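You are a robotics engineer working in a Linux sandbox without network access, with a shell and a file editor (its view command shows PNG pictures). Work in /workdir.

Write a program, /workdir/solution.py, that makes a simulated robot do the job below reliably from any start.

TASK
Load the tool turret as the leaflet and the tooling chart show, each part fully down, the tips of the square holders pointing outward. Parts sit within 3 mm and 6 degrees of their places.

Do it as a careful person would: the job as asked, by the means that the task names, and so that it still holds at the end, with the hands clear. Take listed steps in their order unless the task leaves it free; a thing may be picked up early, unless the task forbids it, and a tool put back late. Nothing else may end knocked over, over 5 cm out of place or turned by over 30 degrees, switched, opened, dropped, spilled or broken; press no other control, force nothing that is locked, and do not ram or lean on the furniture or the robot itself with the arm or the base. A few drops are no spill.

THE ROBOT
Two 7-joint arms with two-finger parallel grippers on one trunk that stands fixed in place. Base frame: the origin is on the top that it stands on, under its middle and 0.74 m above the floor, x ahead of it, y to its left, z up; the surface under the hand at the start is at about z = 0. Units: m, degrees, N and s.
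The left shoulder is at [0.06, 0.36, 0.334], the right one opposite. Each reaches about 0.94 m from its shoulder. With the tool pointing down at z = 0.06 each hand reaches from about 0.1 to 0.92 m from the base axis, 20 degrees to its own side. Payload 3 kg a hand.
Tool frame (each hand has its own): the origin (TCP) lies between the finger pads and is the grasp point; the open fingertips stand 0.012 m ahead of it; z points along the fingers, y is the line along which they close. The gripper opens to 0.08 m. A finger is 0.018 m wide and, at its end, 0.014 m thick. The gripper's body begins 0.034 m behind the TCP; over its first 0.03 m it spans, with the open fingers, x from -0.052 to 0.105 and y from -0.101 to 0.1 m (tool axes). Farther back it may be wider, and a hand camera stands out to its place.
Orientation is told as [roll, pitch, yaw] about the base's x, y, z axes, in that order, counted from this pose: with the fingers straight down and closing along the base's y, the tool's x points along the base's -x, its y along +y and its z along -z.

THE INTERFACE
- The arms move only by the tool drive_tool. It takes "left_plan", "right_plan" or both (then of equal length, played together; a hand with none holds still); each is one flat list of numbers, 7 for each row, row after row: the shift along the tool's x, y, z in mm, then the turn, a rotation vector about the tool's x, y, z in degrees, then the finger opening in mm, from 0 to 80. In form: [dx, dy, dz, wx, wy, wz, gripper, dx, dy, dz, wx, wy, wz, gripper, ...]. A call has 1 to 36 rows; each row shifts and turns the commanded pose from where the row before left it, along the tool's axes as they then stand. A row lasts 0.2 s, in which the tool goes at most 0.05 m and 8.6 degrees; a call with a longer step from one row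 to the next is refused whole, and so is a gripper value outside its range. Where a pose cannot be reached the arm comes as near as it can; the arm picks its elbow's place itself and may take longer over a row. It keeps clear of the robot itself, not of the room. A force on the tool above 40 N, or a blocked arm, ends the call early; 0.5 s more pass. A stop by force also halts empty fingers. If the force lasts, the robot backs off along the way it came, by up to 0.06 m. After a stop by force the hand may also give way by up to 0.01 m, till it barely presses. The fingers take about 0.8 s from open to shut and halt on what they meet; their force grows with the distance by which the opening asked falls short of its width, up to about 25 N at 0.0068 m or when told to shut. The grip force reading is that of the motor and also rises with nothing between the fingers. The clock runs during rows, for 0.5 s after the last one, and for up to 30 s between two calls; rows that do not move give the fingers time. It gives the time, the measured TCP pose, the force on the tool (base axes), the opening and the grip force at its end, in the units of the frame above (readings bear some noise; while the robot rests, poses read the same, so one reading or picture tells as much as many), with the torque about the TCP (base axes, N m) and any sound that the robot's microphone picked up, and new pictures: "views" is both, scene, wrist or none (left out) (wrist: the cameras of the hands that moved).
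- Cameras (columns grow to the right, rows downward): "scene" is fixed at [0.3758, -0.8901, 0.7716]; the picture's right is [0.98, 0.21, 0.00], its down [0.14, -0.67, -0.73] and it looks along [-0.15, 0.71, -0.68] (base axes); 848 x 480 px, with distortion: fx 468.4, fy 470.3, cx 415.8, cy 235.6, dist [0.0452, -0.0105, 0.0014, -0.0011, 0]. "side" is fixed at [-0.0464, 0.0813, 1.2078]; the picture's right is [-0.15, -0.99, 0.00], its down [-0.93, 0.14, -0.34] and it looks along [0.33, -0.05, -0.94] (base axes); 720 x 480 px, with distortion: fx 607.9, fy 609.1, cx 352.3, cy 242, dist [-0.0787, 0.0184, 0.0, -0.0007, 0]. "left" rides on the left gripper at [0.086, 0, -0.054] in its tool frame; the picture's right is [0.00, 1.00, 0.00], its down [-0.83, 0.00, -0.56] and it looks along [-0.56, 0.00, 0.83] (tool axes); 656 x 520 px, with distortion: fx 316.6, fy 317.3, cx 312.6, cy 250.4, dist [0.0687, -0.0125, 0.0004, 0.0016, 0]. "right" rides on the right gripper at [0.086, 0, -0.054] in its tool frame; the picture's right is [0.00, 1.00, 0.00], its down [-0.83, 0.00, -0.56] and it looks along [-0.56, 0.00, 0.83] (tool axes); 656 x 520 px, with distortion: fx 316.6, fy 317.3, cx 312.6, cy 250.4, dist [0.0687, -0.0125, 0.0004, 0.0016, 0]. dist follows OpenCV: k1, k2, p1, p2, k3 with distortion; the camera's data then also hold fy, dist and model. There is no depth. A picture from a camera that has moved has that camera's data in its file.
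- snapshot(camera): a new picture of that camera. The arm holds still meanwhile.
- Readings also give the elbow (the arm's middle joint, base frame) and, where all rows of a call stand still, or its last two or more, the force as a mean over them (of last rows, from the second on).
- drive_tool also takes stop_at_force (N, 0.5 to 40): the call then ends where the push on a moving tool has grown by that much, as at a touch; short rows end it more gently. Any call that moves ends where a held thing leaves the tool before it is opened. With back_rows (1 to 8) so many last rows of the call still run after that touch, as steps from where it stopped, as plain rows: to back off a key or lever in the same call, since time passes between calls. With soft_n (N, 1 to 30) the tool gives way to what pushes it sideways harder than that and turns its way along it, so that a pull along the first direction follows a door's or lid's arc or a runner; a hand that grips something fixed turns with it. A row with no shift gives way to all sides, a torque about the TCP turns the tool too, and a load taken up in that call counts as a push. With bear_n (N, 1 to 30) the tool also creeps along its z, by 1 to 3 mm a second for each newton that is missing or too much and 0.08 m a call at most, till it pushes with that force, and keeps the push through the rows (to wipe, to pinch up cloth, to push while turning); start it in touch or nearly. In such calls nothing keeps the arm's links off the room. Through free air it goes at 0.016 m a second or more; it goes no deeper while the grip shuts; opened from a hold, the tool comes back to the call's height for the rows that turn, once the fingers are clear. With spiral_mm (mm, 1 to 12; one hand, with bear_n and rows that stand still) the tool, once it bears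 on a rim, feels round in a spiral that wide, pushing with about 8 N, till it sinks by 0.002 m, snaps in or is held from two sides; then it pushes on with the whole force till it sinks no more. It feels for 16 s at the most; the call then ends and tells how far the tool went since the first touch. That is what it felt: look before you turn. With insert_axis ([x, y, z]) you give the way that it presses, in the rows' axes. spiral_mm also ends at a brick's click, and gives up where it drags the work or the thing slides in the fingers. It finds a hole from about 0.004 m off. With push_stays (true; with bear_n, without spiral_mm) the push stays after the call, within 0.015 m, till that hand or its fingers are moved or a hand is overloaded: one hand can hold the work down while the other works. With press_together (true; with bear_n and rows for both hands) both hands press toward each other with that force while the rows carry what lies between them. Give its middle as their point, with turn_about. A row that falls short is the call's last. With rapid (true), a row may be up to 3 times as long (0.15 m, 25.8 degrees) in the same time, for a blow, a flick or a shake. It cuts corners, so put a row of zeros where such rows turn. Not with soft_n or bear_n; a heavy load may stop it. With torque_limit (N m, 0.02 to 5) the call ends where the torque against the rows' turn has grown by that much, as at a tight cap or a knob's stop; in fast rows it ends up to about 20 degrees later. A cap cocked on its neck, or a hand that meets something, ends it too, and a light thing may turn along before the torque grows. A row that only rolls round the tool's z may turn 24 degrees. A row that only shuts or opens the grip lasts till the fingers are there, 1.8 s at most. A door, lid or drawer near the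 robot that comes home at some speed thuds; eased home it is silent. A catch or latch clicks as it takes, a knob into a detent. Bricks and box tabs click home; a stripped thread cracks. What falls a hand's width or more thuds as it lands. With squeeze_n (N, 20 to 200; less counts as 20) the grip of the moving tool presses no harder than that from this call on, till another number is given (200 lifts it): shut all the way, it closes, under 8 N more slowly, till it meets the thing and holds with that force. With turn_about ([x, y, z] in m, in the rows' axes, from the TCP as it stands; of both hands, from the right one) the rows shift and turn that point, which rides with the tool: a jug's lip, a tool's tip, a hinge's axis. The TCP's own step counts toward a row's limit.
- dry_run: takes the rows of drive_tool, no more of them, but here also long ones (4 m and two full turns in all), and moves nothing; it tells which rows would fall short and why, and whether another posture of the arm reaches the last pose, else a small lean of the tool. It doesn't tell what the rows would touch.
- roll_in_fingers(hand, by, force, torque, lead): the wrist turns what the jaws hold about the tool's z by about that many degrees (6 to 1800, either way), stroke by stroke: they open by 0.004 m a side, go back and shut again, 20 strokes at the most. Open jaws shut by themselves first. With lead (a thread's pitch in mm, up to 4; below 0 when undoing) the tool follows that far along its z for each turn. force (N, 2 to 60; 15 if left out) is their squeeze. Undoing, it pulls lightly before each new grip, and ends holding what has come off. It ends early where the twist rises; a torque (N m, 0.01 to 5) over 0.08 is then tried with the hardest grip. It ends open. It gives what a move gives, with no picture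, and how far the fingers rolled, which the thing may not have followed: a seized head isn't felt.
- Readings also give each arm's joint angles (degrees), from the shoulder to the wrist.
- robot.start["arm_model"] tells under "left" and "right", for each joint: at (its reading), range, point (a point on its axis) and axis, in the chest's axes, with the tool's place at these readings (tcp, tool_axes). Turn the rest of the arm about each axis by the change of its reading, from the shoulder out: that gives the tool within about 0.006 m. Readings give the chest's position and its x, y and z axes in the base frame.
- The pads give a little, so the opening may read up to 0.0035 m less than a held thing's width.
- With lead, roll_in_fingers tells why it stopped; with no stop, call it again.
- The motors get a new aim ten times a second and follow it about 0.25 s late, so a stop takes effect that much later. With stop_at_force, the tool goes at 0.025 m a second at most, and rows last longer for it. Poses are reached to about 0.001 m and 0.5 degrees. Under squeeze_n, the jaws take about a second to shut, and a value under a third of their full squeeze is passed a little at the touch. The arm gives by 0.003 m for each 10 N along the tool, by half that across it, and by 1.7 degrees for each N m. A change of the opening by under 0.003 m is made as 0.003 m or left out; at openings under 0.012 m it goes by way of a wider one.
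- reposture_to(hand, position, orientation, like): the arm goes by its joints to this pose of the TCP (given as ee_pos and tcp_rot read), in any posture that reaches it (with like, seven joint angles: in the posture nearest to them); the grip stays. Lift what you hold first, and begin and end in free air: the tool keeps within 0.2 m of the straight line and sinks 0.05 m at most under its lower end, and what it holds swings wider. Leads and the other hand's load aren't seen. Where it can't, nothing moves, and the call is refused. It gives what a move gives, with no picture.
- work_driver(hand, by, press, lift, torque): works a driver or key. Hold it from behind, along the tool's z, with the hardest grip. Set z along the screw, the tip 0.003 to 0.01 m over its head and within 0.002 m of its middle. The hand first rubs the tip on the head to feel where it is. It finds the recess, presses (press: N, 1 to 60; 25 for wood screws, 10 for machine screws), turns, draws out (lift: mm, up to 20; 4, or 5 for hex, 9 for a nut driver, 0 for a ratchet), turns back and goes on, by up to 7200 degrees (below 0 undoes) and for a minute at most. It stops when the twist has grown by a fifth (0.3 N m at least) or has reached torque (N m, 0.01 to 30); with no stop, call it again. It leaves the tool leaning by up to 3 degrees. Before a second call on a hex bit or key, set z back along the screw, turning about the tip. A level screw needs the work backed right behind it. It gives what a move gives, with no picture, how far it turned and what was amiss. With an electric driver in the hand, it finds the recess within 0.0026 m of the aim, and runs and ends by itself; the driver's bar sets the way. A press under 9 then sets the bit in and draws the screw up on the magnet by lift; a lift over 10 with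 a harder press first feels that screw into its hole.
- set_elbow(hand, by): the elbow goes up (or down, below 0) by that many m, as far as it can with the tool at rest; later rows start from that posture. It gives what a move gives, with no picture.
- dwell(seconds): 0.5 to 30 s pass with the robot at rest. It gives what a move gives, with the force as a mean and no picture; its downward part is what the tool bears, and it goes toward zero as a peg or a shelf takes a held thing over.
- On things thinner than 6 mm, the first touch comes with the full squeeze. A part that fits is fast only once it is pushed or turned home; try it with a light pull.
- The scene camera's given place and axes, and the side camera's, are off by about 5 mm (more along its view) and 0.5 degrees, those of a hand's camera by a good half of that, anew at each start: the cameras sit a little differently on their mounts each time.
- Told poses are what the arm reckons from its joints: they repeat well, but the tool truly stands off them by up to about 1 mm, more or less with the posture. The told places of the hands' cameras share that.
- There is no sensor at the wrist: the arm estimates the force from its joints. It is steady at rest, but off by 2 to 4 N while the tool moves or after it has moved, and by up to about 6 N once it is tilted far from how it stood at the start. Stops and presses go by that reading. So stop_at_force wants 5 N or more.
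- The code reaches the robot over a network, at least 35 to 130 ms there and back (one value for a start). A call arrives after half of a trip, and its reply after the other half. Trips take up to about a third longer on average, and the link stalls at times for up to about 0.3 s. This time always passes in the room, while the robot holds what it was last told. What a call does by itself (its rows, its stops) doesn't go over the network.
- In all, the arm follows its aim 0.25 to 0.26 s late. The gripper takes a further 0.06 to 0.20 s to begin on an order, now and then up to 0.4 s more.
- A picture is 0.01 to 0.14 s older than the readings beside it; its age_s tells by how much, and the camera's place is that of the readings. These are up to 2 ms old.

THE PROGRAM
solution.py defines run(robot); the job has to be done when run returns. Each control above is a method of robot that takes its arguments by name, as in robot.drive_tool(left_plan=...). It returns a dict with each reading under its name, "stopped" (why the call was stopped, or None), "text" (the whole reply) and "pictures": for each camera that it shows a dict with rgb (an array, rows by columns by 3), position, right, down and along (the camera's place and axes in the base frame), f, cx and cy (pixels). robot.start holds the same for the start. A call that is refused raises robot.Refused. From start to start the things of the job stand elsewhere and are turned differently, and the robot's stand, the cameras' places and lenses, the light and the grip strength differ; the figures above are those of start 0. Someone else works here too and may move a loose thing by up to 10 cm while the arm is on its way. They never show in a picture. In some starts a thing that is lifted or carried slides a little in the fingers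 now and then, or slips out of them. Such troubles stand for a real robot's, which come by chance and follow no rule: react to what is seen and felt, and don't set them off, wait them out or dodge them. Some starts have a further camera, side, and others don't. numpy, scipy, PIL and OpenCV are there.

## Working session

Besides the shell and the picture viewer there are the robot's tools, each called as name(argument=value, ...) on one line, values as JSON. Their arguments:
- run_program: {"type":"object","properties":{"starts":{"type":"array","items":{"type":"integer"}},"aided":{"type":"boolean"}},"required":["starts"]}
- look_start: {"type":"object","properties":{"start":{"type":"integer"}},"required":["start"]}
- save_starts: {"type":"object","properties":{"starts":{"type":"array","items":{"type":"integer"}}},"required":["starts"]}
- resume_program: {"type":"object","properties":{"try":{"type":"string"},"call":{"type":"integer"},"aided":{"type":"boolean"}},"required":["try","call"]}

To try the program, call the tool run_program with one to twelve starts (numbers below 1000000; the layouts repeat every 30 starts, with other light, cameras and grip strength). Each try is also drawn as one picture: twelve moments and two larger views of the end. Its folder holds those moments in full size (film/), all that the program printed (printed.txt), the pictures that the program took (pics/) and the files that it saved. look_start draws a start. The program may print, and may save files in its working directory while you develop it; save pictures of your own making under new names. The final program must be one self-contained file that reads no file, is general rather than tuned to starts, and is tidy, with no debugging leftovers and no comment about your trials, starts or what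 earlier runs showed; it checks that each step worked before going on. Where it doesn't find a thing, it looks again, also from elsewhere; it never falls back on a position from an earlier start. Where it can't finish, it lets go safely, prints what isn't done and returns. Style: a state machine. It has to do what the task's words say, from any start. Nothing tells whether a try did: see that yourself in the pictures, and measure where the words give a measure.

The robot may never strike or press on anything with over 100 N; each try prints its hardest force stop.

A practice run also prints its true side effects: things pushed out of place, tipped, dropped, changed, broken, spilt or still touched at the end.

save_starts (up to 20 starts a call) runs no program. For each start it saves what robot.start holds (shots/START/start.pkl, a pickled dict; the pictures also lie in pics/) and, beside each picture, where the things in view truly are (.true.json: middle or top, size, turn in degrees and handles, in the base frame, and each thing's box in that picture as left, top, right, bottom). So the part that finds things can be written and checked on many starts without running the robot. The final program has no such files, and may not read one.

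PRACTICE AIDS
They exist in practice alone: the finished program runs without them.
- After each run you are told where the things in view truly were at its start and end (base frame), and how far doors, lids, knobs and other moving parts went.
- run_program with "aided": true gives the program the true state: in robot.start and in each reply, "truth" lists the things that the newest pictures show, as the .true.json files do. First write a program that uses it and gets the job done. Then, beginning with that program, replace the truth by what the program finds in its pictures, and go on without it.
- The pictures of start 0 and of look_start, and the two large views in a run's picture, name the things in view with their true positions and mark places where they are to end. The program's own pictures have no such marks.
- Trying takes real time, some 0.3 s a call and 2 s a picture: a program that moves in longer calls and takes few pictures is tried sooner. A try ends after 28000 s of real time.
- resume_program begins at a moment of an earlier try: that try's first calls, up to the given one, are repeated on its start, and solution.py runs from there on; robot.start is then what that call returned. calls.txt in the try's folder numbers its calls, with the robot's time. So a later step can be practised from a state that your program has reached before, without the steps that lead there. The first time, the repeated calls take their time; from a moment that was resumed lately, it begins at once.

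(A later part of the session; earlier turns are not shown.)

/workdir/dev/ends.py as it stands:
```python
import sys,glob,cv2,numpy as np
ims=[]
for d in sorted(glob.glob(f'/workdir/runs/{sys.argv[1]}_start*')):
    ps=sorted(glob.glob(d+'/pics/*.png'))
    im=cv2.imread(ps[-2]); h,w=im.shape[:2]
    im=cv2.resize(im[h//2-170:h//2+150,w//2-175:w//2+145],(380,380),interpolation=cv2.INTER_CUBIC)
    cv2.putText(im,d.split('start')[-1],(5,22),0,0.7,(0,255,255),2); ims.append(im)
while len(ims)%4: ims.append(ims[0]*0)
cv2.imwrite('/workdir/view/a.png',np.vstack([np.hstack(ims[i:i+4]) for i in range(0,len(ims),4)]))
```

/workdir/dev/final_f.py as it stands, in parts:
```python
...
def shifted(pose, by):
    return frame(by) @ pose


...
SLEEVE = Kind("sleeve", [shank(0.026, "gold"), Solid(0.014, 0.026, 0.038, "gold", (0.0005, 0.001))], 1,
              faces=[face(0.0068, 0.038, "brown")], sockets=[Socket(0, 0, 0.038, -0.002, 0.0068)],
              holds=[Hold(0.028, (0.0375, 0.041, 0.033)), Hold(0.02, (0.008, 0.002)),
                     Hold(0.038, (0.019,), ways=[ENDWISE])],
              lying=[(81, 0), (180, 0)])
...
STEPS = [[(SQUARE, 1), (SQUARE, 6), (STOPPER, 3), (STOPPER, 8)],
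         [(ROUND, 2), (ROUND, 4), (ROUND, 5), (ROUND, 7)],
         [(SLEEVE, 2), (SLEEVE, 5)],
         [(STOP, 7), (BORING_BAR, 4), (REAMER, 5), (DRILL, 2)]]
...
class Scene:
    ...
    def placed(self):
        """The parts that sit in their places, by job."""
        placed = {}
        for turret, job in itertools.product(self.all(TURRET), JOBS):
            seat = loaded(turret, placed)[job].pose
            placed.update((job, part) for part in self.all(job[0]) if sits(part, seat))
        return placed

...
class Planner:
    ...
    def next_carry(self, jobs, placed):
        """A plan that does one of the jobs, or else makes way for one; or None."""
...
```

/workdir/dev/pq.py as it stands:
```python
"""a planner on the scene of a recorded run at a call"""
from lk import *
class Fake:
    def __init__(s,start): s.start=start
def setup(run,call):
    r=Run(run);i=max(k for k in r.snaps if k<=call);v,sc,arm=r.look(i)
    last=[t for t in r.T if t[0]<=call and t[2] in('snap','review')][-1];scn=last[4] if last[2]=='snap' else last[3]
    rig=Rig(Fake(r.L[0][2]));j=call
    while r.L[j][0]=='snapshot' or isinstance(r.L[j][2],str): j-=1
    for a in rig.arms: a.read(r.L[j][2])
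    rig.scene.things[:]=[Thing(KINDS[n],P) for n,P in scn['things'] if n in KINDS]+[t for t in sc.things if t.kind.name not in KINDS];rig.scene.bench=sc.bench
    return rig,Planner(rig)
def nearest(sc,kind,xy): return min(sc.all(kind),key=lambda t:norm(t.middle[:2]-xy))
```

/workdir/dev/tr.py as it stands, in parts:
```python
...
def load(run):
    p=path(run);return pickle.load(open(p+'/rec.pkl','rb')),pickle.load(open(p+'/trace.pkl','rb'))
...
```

run_program(starts=[320,321,322,323,324,325,326,327,334,345])

```text
start 320: the program ran to its end; ended at 636 s after 401 calls; force stops 0; side effects: none; picture: runs/054_start320/film.png
truly, at the start (base frame, m): round tool holder middle [0.445, 0.023, 0.034], turned 37.0 degrees; round tool holder middle [0.424, 0.114, 0.034], turned -18.0 degrees; round tool holder middle [0.258, -0.222, 0.034], turned 148.0 degrees; round tool holder middle [0.176, -0.013, 0.034], turned 155.0 degrees; square tool holder middle [0.175, 0.091, 0.033], turned -85.0 degrees; square tool holder middle [0.456, -0.447, 0.033], turned -175.0 degrees; blanking stopper middle [0.444, 0.251, 0.022], turned 27.0 degrees; blanking stopper middle [0.213, -0.16, 0.022], turned -88.0 degrees; reducing sleeve middle [0.193, 0.34, 0.019], turned -56.0 degrees; reducing sleeve middle [0.425, -0.57, 0.019], turned 27.0 degrees; twist drill middle [0.335, 0.329, 0.062], turned -89.0 degrees; reamer middle [0.227, -0.499, 0.049], turned -83.0 degrees; boring bar middle [0.39, 0.331, 0.05], turned -89.0 degrees; stock stop middle [0.43, -0.254, 0.034], turned 12.0 degrees; tooling chart middle [0.616, -0.486, 0.133], turned -92.0 degrees; leaflet middle [0.607, -0.047, 0.133], turned -95.0 degrees
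truly, at the end (base frame, m): round tool holder middle [0.4, -0.161, 0.058], turned 129.0 degrees; round tool holder middle [0.279, -0.161, 0.058], turned -97.0 degrees; round tool holder middle [0.34, -0.014, 0.058], turned -178.0 degrees; round tool holder middle [0.426, -0.1, 0.058], turned -172.0 degrees; square tool holder middle [0.409, -0.031, 0.057], turned 45.0 degrees; square tool holder middle [0.241, -0.1, 0.057], turned 180.0 degrees; blanking stopper middle [0.279, -0.039, 0.058], turned 72.0 degrees; blanking stopper middle [0.34, -0.186, 0.058], turned -48.0 degrees; reducing sleeve middle [0.426, -0.1, 0.085], turned 23.0 degrees; reducing sleeve middle [0.279, -0.161, 0.085], turned 75.0 degrees; twist drill middle [0.279, -0.161, 0.122], turned 89.0 degrees; reamer middle [0.425, -0.1, 0.109], turned -14.0 degrees; boring bar middle [0.4, -0.161, 0.11], turned -74.0 degrees; stock stop middle [0.341, -0.014, 0.098], turned 23.0 degrees
grip: a sleeve is not where it was
The turret is loaded.

start 321: the program ran to its end; ended at 860 s after 537 calls; force stops 0; side effects: none; picture: runs/054_start321/film.png
truly, at the start (base frame, m): round tool holder middle [0.093, 0.585, 0.034], turned -49.0 degrees; round tool holder middle [0.442, 0.484, 0.034], turned 114.0 degrees; round tool holder middle [0.12, -0.142, 0.034], turned -156.0 degrees; round tool holder middle [0.417, -0.062, 0.034], turned 168.0 degrees; square tool holder middle [0.324, 0.345, 0.033], turned 171.0 degrees; square tool holder middle [0.152, -0.011, 0.033], turned 26.0 degrees; blanking stopper middle [0.233, 0.289, 0.022], turned -1.0 degrees; blanking stopper middle [0.212, 0.072, 0.022], turned -6.0 degrees; reducing sleeve middle [0.226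, 0.625, 0.019], turned -44.0 degrees; reducing sleeve middle [0.32, -0.268, 0.019], turned -121.0 degrees; twist drill middle [0.411, 0.614, 0.062], turned -111.0 degrees; reamer middle [0.328, -0.189, 0.049], turned -91.0 degrees; boring bar middle [0.462, 0.595, 0.05], turned -111.0 degrees; stock stop middle [0.434, 0.069, 0.034], turned -162.0 degrees; holder stand middle [0.295, 0.475, 0.019], turned -90.0 degrees; leaflet middle [0.626, 0.233, 0.133], turned -86.0 degrees
truly, at the end (base frame, m): round tool holder middle [0.34, 0.286, 0.058], turned -113.0 degrees; round tool holder middle [0.279, 0.139, 0.058], turned -12.0 degrees; round tool holder middle [0.426, 0.2, 0.058], turned -157.0 degrees; round tool holder middle [0.4, 0.14, 0.058], turned -69.0 degrees; square tool holder middle [0.242, 0.2, 0.057], turned 180.0 degrees; square tool holder middle [0.409, 0.269, 0.057], turned 45.0 degrees; blanking stopper middle [0.279, 0.261, 0.058], turned 13.0 degrees; blanking stopper middle [0.34, 0.114, 0.058], turned 24.0 degrees; reducing sleeve middle [0.426, 0.2, 0.085], turned -74.0 degrees; reducing sleeve middle [0.279, 0.139, 0.085], turned 173.0 degrees; twist drill middle [0.279, 0.139, 0.122], turned 169.0 degrees; reamer middle [0.426, 0.199, 0.109], turned 31.0 degrees; boring bar middle [0.4, 0.14, 0.11], turned -145.0 degrees; stock stop middle [0.34, 0.287, 0.098], turned -94.0 degrees
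grip: a square holder is not where it was
The turret is loaded.

start 322: the program ran to its end; ended at 713 s after 457 calls; force stops 0; side effects: none; picture: runs/054_start322/film.png
truly, at the start (base frame, m): round tool holder middle [0.254, 0.038, 0.034], turned 67.0 degrees; round tool holder middle [0.438, 0.007, 0.034], turned -41.0 degrees; round tool holder middle [0.237, -0.21, 0.034], turned 120.0 degrees; round tool holder middle [0.126, -0.089, 0.034], turned -163.0 degrees; square tool holder middle [0.422, 0.111, 0.033], turned -48.0 degrees; square tool holder middle [0.449, -0.569, 0.033], turned 139.0 degrees; blanking stopper middle [0.174, 0.219, 0.022], turned -40.0 degrees; blanking stopper middle [0.364, -0.265, 0.016], turned 162.0 degrees; reducing sleeve middle [0.464, 0.378, 0.019], turned 171.0 degrees; reducing sleeve middle [0.316, -0.526, 0.02], turned 99.0 degrees; twist drill middle [0.338, 0.328, 0.062], turned -91.0 degrees; reamer middle [0.312, -0.488, 0.049], turned -91.0 degrees; boring bar middle [0.393, 0.327, 0.05], turned -91.0 degrees; stock stop middle [0.079, -0.471, 0.034], turned -79.0 degrees; leaflet middle [0.626, -0.081, 0.133], turned -83.0 degrees; tooling chart middle [0.64, -0.53, 0.133], turned -97.0 degrees
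truly, at the end (base frame, m): round tool holder middle [0.426, -0.1, 0.058], turned -25.0 degrees; round tool holder middle [0.34, -0.013, 0.058], turned -7.0 degrees; round tool holder middle [0.4, -0.161, 0.058], turned -150.0 degrees; round tool holder middle [0.279, -0.161, 0.058], turned -64.0 degrees; square tool holder middle [0.242, -0.1, 0.057], turned 180.0 degrees; square tool holder middle [0.409, -0.031, 0.057], turned 45.0 degrees; blanking stopper middle [0.34, -0.186, 0.058], turned 126.0 degrees; blanking stopper middle [0.279, -0.039, 0.058], turned 140.0 degrees; reducing sleeve middle [0.279, -0.161, 0.085], turned 142.0 degrees; reducing sleeve middle [0.427, -0.1, 0.085], turned 163.0 degrees; twist drill middle [0.279, -0.161, 0.122], turned 90.0 degrees; reamer middle [0.427, -0.1, 0.109], turned -19.0 degrees; boring bar middle [0.4, -0.161, 0.11], turned -77.0 degrees; stock stop middle [0.34, -0.013, 0.098], turned 47.0 degrees
The turret is loaded.

start 323: the program ran to its end; ended at 945 s after 570 calls; force stops 0; side effects: none; picture: runs/054_start323/film.png
truly, at the start (base frame, m): round tool holder middle [0.366, 0.172, 0.034], turned -17.0 degrees; round tool holder middle [0.276, 0.528, 0.034], turned 49.0 degrees; round tool holder middle [0.159, -0.107, 0.034], turned -14.0 degrees; round tool holder middle [0.003, -0.185, 0.034], turned -180.0 degrees; square tool holder middle [0.087, 0.083, 0.033], turned -145.0 degrees; square tool holder middle [0.391, -0.282, 0.033], turned -76.0 degrees; blanking stopper middle [0.293, 0.193, 0.023], turned -161.0 degrees; blanking stopper middle [0.154, -0.468, 0.022], turned -160.0 degrees; reducing sleeve middle [0.19, 0.497, 0.019], turned 2.0 degrees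; reducing sleeve middle [0.22, -0.135, 0.019], turned 160.0 degrees; twist drill middle [0.326, 0.42, 0.062], turned -89.0 degrees; reamer middle [0.269, -0.389, 0.049], turned -93.0 degrees; boring bar middle [0.381, 0.421, 0.05], turned -89.0 degrees; stock stop middle [0.323, -0.488, 0.034], turned -164.0 degrees; leaflet middle [0.53, 0.047, 0.133], turned -86.0 degrees; tool stand middle [0.326, 0.42, 0.016], turned -89.0 degrees
truly, at the end (base frame, m): round tool holder middle [0.23, -0.061, 0.058], turned -14.0 degrees; round tool holder middle [0.351, -0.061, 0.058], turned -44.0 degrees; round tool holder middle [0.376, 0.0, 0.058], turned 90.0 degrees; round tool holder middle [0.29, 0.086, 0.058], turned 119.0 degrees; square tool holder middle [0.191, 0.0, 0.057], turned -180.0 degrees; square tool holder middle [0.36, 0.069, 0.057], turned 45.0 degrees; blanking stopper middle [0.29, -0.086, 0.058], turned 63.0 degrees; blanking stopper middle [0.229, 0.061, 0.058], turned 20.0 degrees; reducing sleeve middle [0.376, 0.0, 0.085], turned -67.0 degrees; reducing sleeve middle [0.23, -0.061, 0.085], turned -126.0 degrees; twist drill middle [0.229, -0.061, 0.122], turned -162.0 degrees; reamer middle [0.376, 0.0, 0.109], turned -93.0 degrees; boring bar middle [0.35, -0.06, 0.11], turned -106.0 degrees; stock stop middle [0.29, 0.086, 0.098], turned -165.0 degrees
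The turret is loaded.

start 324: the program ran to its end; ended at 886 s after 552 calls; force stops 0; side effects: none; picture: runs/054_start324/film.png
truly, at the start (base frame, m): round tool holder middle [0.195, 0.048, 0.034], turned 110.0 degrees; round tool holder middle [0.402, 0.059, 0.034], turned 6.0 degrees; round tool holder middle [0.195, -0.159, 0.034], turned 69.0 degrees; round tool holder middle [0.464, -0.234, 0.034], turned 86.0 degrees; square tool holder middle [0.116, -0.058, 0.033], turned -113.0 degrees; square tool holder middle [0.196, -0.236, 0.033], turned -22.0 degrees; blanking stopper middle [0.167, 0.244, 0.022], turned -60.0 degrees; blanking stopper middle [0.371, -0.566, 0.022], turned 123.0 degrees; reducing sleeve middle [0.458, 0.377, 0.019], turned -24.0 degrees; reducing sleeve middle [0.216, -0.561, 0.019], turned -13.0 degrees; twist drill middle [0.318, 0.291, 0.062], turned -90.0 degrees; reamer middle [0.336, -0.491, 0.049], turned -85.0 degrees; boring bar middle [0.373, 0.29, 0.05], turned -90.0 degrees; stock stop middle [0.178, -0.425, 0.034], turned 150.0 degrees; tooling chart middle [0.593, -0.55, 0.133], turned -84.0 degrees; holder stand middle [0.295, -0.375, 0.019], turned -90.0 degrees
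truly, at the end (base frame, m): round tool holder middle [0.34, -0.014, 0.058], turned 90.0 degrees; round tool holder middle [0.279, -0.16, 0.058], turned -35.0 degrees; round tool holder middle [0.426, -0.1, 0.058], turned 36.0 degrees; round tool holder middle [0.401, -0.161, 0.058], turned 54.0 degrees; square tool holder middle [0.242, -0.1, 0.057], turned 180.0 degrees; square tool holder middle [0.409, -0.03, 0.057], turned 45.0 degrees; blanking stopper middle [0.34, -0.186, 0.058], turned 74.0 degrees; blanking stopper middle [0.279, -0.039, 0.058], turned -167.0 degrees; reducing sleeve middle [0.279, -0.161, 0.085], turned -117.0 degrees; reducing sleeve middle [0.426, -0.1, 0.085], turned -8.0 degrees; twist drill middle [0.279, -0.16, 0.122], turned 2.0 degrees; reamer middle [0.425, -0.1, 0.109], turned -31.0 degrees; boring bar middle [0.4, -0.161, 0.11], turned -86.0 degrees; stock stop middle [0.341, -0.013, 0.098], turned -87.0 degrees
align: the round holder slipped out
carry: the right arm was stopped (stopped (right hand): the held thing left the tool; the commanded pose is now the measured one)
The turret is loaded.

start 325: the program ran to its end; ended at 724 s after 445 calls; force stops 0; side effects: none; picture: runs/054_start325/film.png
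truly, at the start (base frame, m): round tool holder middle [0.149, 0.072, 0.034], turned 133.0 degrees; round tool holder middle [0.186, 0.173, 0.034], turned 55.0 degrees; round tool holder middle [0.152, -0.005, 0.034], turned -70.0 degrees; round tool holder middle [0.219, -0.08, 0.034], turned 90.0 degrees; square tool holder middle [0.422, 0.334, 0.033], turned -66.0 degrees; square tool holder middle [0.419, -0.447, 0.033], turned -160.0 degrees; blanking stopper middle [0.369, 0.254, 0.022], turned 42.0 degrees; blanking stopper middle [0.153, -0.096, 0.016], turned -141.0 degrees; reducing sleeve middle [0.45, 0.474, 0.019], turned 120.0 degrees; reducing sleeve middle [0.376, -0.199, 0.019], turned 4.0 degrees; twist drill middle [0.27, 0.5, 0.062], turned -63.0 degrees; reamer middle [0.261, -0.364, 0.049], turned -90.0 degrees; boring bar middle [0.319, 0.525, 0.05], turned -63.0 degrees; stock stop middle [0.422, -0.083, 0.034], turned 16.0 degrees; leaflet middle [0.601, 0.075, 0.133], turned -91.0 degrees; tool stand middle [0.27, 0.5, 0.016], turned -63.0 degrees
truly, at the end (base frame, m): round tool holder middle [0.229, -0.011, 0.058], turned 95.0 degrees; round tool holder middle [0.351, -0.011, 0.058], turned 82.0 degrees; round tool holder middle [0.376, 0.05, 0.058], turned -117.0 degrees; round tool holder middle [0.29, 0.136, 0.058], turned 134.0 degrees; square tool holder middle [0.359, 0.119, 0.057], turned 46.0 degrees; square tool holder middle [0.191, 0.05, 0.057], turned 180.0 degrees; blanking stopper middle [0.29, -0.036, 0.058], turned -94.0 degrees; blanking stopper middle [0.229, 0.111, 0.058], turned -12.0 degrees; reducing sleeve middle [0.229, -0.011, 0.085], turned 110.0 degrees; reducing sleeve middle [0.377, 0.05, 0.085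], turned 24.0 degrees; twist drill middle [0.229, -0.011, 0.122], turned -134.0 degrees; reamer middle [0.377, 0.05, 0.109], turned -104.0 degrees; boring bar middle [0.35, -0.011, 0.11], turned -115.0 degrees; stock stop middle [0.29, 0.136, 0.098], turned 17.0 degrees
grip: a sleeve is not where it was
The turret is loaded.

start 326: the program ran to its end; ended at 801 s after 493 calls; force stops 0; side effects: none; picture: runs/054_start326/film.png
truly, at the start (base frame, m): round tool holder middle [0.179, 0.259, 0.034], turned -172.0 degrees; round tool holder middle [0.092, 0.074, 0.034], turned -60.0 degrees; round tool holder middle [0.214, -0.305, 0.034], turned 176.0 degrees; round tool holder middle [0.382, -0.384, 0.034], turned 147.0 degrees; square tool holder middle [0.08, -0.124, 0.033], turned 75.0 degrees; square tool holder middle [0.463, -0.4, 0.033], turned 0.0 degrees; blanking stopper middle [0.171, -0.087, 0.022], turned 160.0 degrees; blanking stopper middle [0.469, -0.53, 0.022], turned -49.0 degrees; reducing sleeve middle [0.127, 0.186, 0.019], turned -155.0 degrees; reducing sleeve middle [0.194, -0.251, 0.019], turned -103.0 degrees; twist drill middle [0.39, 0.232, 0.062], turned -112.0 degrees; reamer middle [0.344, -0.602, 0.049], turned -95.0 degrees; boring bar middle [0.441, 0.212, 0.05], turned -112.0 degrees; stock stop middle [0.158, -0.572, 0.034], turned -11.0 degrees; leaflet middle [0.575, -0.094, 0.133], turned -89.0 degrees; tooling chart middle [0.647, -0.588, 0.133], turned -84.0 degrees
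truly, at the end (base frame, m): round tool holder middle [0.426, -0.2, 0.058], turned 180.0 degrees; round tool holder middle [0.279, -0.261, 0.058], turned -126.0 degrees; round tool holder middle [0.34, -0.114, 0.058], turned -118.0 degrees; round tool holder middle [0.401, -0.261, 0.058], turned 128.0 degrees; square tool holder middle [0.242, -0.2, 0.057], turned -180.0 degrees; square tool holder middle [0.409, -0.131, 0.057], turned 45.0 degrees; blanking stopper middle [0.34, -0.286, 0.058], turned -94.0 degrees; blanking stopper middle [0.279, -0.139, 0.058], turned -59.0 degrees; reducing sleeve middle [0.279, -0.261, 0.085], turned -100.0 degrees; reducing sleeve middle [0.425, -0.2, 0.085], turned -98.0 degrees; twist drill middle [0.279, -0.261, 0.122], turned -63.0 degrees; reamer middle [0.425, -0.2, 0.109], turned -30.0 degrees; boring bar middle [0.402, -0.261, 0.11], turned 29.0 degrees; stock stop middle [0.339, -0.114, 0.098], turned 71.0 degrees; tool stand middle [0.344, -0.602, 0.016], turned -95.0 degrees
grip: a sleeve is not where it was
The turret is loaded.

start 327: the program ran to its end; ended at 700 s after 435 calls; force stops 0; side effects: none; picture: runs/054_start327/film.png
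truly, at the start (base frame, m): round tool holder middle [0.144, 0.203, 0.034], turned 150.0 degrees; round tool holder middle [0.458, 0.288, 0.034], turned -12.0 degrees; round tool holder middle [0.155, -0.217, 0.034], turned 54.0 degrees; round tool holder middle [0.215, -0.068, 0.034], turned 179.0 degrees; square tool holder middle [0.438, 0.196, 0.033], turned -43.0 degrees; square tool holder middle [0.365, -0.065, 0.02], turned -2.0 degrees; blanking stopper middle [0.212, 0.277, 0.022], turned 43.0 degrees; blanking stopper middle [0.167, -0.296, 0.022], turned -170.0 degrees; reducing sleeve middle [0.405, 0.4, 0.019], turned 175.0 degrees; reducing sleeve middle [0.171, -0.005, 0.019], turned -56.0 degrees; twist drill middle [0.296, 0.541, 0.062], turned -51.0 degrees; reamer middle [0.376, -0.343, 0.049], turned -113.0 degrees; boring bar middle [0.339, 0.576, 0.05], turned -51.0 degrees; stock stop middle [0.489, 0.026, 0.034], turned 124.0 degrees; leaflet middle [0.642, 0.102, 0.133], turned -93.0 degrees; tool stand middle [0.296, 0.541, 0.016], turned -51.0 degrees
truly, at the end (base frame, m): round tool holder middle [0.401, 0.04, 0.058], turned -173.0 degrees; round tool holder middle [0.279, 0.039, 0.058], turned -70.0 degrees; round tool holder middle [0.426, 0.1, 0.058], turned 0.0 degrees; round tool holder middle [0.34, 0.186, 0.058], turned 165.0 degrees; square tool holder middle [0.242, 0.1, 0.057], turned 180.0 degrees; square tool holder middle [0.409, 0.17, 0.057], turned 45.0 degrees; blanking stopper middle [0.34, 0.014, 0.058], turned -36.0 degrees; blanking stopper middle [0.279, 0.161, 0.058], turned 140.0 degrees; reducing sleeve middle [0.279, 0.039, 0.085], turned 113.0 degrees; reducing sleeve middle [0.425, 0.1, 0.085],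 turned -129.0 degrees; twist drill middle [0.279, 0.039, 0.122], turned -92.0 degrees; reamer middle [0.425, 0.1, 0.109], turned 44.0 degrees; boring bar middle [0.401, 0.04, 0.11], turned -75.0 degrees; stock stop middle [0.34, 0.186, 0.098], turned 116.0 degrees; tool stand middle [0.296, 0.541, 0.016], turned -51.0 degrees
The turret is loaded.

start 334: the program ran to its end; ended at 814 s after 518 calls; force stops 0; side effects: none; picture: runs/054_start334/film.png
truly, at the start (base frame, m): round tool holder middle [0.194, 0.14, 0.034], turned -76.0 degrees; round tool holder middle [0.556, 0.282, 0.034], turned -115.0 degrees; round tool holder middle [0.12, -0.217, 0.034], turned 74.0 degrees; round tool holder middle [0.205, -0.066, 0.034], turned -19.0 degrees; square tool holder middle [0.242, 0.47, 0.033], turned -67.0 degrees; square tool holder middle [0.13, -0.073, 0.033], turned 173.0 degrees; blanking stopper middle [0.438, 0.391, 0.022], turned 75.0 degrees; blanking stopper middle [0.288, -0.492, 0.022], turned 87.0 degrees; reducing sleeve middle [0.213, 0.382, 0.02], turned -18.0 degrees; reducing sleeve middle [0.388, -0.483, 0.019], turned 135.0 degrees; twist drill middle [0.307, 0.39, 0.062], turned -90.0 degrees; reamer middle [0.325, -0.398, 0.049], turned -89.0 degrees; boring bar middle [0.362, 0.39, 0.05], turned -90.0 degrees; stock stop middle [0.237, -0.129, 0.034], turned -174.0 degrees; leaflet middle [0.625, 0.003, 0.133], turned -91.0 degrees; tool stand middle [0.307, 0.39, 0.016], turned -90.0 degrees
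truly, at the end (base frame, m): round tool holder middle [0.279, -0.061, 0.058], turned 0.0 degrees; round tool holder middle [0.34, 0.086, 0.058], turned 174.0 degrees; round tool holder middle [0.4, -0.061, 0.058], turned 148.0 degrees; round tool holder middle [0.426, 0.0, 0.058], turned -63.0 degrees; square tool holder middle [0.41, 0.07, 0.057], turned 44.0 degrees; square tool holder middle [0.242, 0.0, 0.057], turned 180.0 degrees; blanking stopper middle [0.34, -0.086, 0.058], turned 20.0 degrees; blanking stopper middle [0.279, 0.061, 0.058], turned -106.0 degrees; reducing sleeve middle [0.426, 0.0, 0.085], turned -11.0 degrees; reducing sleeve middle [0.279, -0.061, 0.085], turned -155.0 degrees; twist drill middle [0.278, -0.061, 0.122], turned -5.0 degrees; reamer middle [0.426, 0.0, 0.109], turned -130.0 degrees; boring bar middle [0.4, -0.061, 0.11], turned -78.0 degrees; stock stop middle [0.339, 0.086, 0.098], turned -109.0 degrees
grip: a square holder is not where it was
lift: the round holder slipped out
lift: the round holder slipped out
lift: the twist drill slipped out
The turret is loaded.

start 345: the program ran to its end; ended at 842 s after 499 calls; force stops 0; side effects: none; picture: runs/054_start345/film.png
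truly, at the start (base frame, m): round tool holder middle [0.106, 0.181, 0.034], turned 166.0 degrees; round tool holder middle [0.327, 0.174, 0.02], turned 12.0 degrees; round tool holder middle [0.211, -0.525, 0.034], turned -149.0 degrees; round tool holder middle [0.126, -0.207, 0.034], turned -31.0 degrees; square tool holder middle [0.45, 0.248, 0.033], turned -164.0 degrees; square tool holder middle [0.14, 0.009, 0.033], turned -95.0 degrees; blanking stopper middle [0.223, 0.085, 0.022], turned 37.0 degrees; blanking stopper middle [0.197, -0.322, 0.022], turned 169.0 degrees; reducing sleeve middle [0.486, -0.074, 0.019], turned 100.0 degrees; twist drill middle [0.321, 0.438, 0.062], turned -112.0 degrees; reamer middle [0.299, -0.396, 0.049], turned -95.0 degrees; boring bar middle [0.372, 0.417, 0.05], turned -112.0 degrees; stock stop middle [0.373, -0.469, 0.034], turned 160.0 degrees; leaflet middle [0.63, 0.128, 0.133], turned -94.0 degrees; tool stand middle [0.321, 0.438, 0.016], turned -112.0 degrees; holder stand middle [0.295, 0.282, 0.019], turned -88.0 degrees
truly, at the end (base frame, m): round tool holder middle [0.279, -0.06, 0.058], turned -106.0 degrees; round tool holder middle [0.34, 0.086, 0.058], turned 144.0 degrees; round tool holder middle [0.426, 0.0, 0.058], turned 166.0 degrees; round tool holder middle [0.4, -0.061, 0.058], turned -105.0 degrees; square tool holder middle [0.41, 0.07, 0.057], turned 47.0 degrees; square tool holder middle [0.242, 0.0, 0.057], turned -180.0 degrees; blanking stopper middle [0.279, 0.061, 0.058], turned 50.0 degrees; blanking stopper middle [0.34, -0.086, 0.058], turned -122.0 degrees; reducing sleeve middle [0.425, 0.0, 0.085], turned -133.0 degrees; reducing sleeve middle [0.279, -0.061, 0.085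], turned 163.0 degrees; twist drill middle [0.279, -0.061, 0.122], turned -88.0 degrees; reamer middle [0.425, 0.0, 0.109], turned -88.0 degrees; boring bar middle [0.4, -0.061, 0.11], turned -93.0 degrees; stock stop middle [0.341, 0.086, 0.098], turned 141.0 degrees
grip: a square holder is not where it was
The turret is loaded.
```

```bash
cd /workdir/dev && export OMP_NUM_THREADS=1 OPENBLAS_NUM_THREADS=1 && python ends.py 054 && python - <<'E'
from pq import *
T=TRM.load('047*')[1];call=[t[0] for t in T if t[2]=='plan'][0]
rig,pl=setup('047*',call);sc=rig.scene;placed=sc.placed();part=nearest(sc,SLEEVE,(0.187,0.408));P=part.pose
jobs=next(filter(None,[[j for j in s if j not in placed] for s in STEPS]));rng=np.random.default_rng(0)
for i in range(5):
    part.pose=shifted(P,np.r_[rng.normal(0,0.001,2),0]);t=time.time();p=pl.next_carry(jobs,placed)
    print(part.middle*100,p and (p.part.kind.name,round(p.cost,1),p.width,p.job and p.job[1]),round(time.time()-t))
E
```

```text
[18.67 40.68  1.91] ('sleeve', np.float64(2.3), 0.028, 2) 3
[18.72 40.7   1.91] ('sleeve', np.float64(2.3), 0.028, 2) 1
[18.61 40.73  1.91] ('sleeve', np.float64(2.3), 0.028, 2) 1
[18.79 40.79  1.91] ('sleeve', np.float64(2.3), 0.028, 2) 1
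[18.59 40.57  1.91] ('sleeve', np.float64(2.3), 0.028, 2) 1
```

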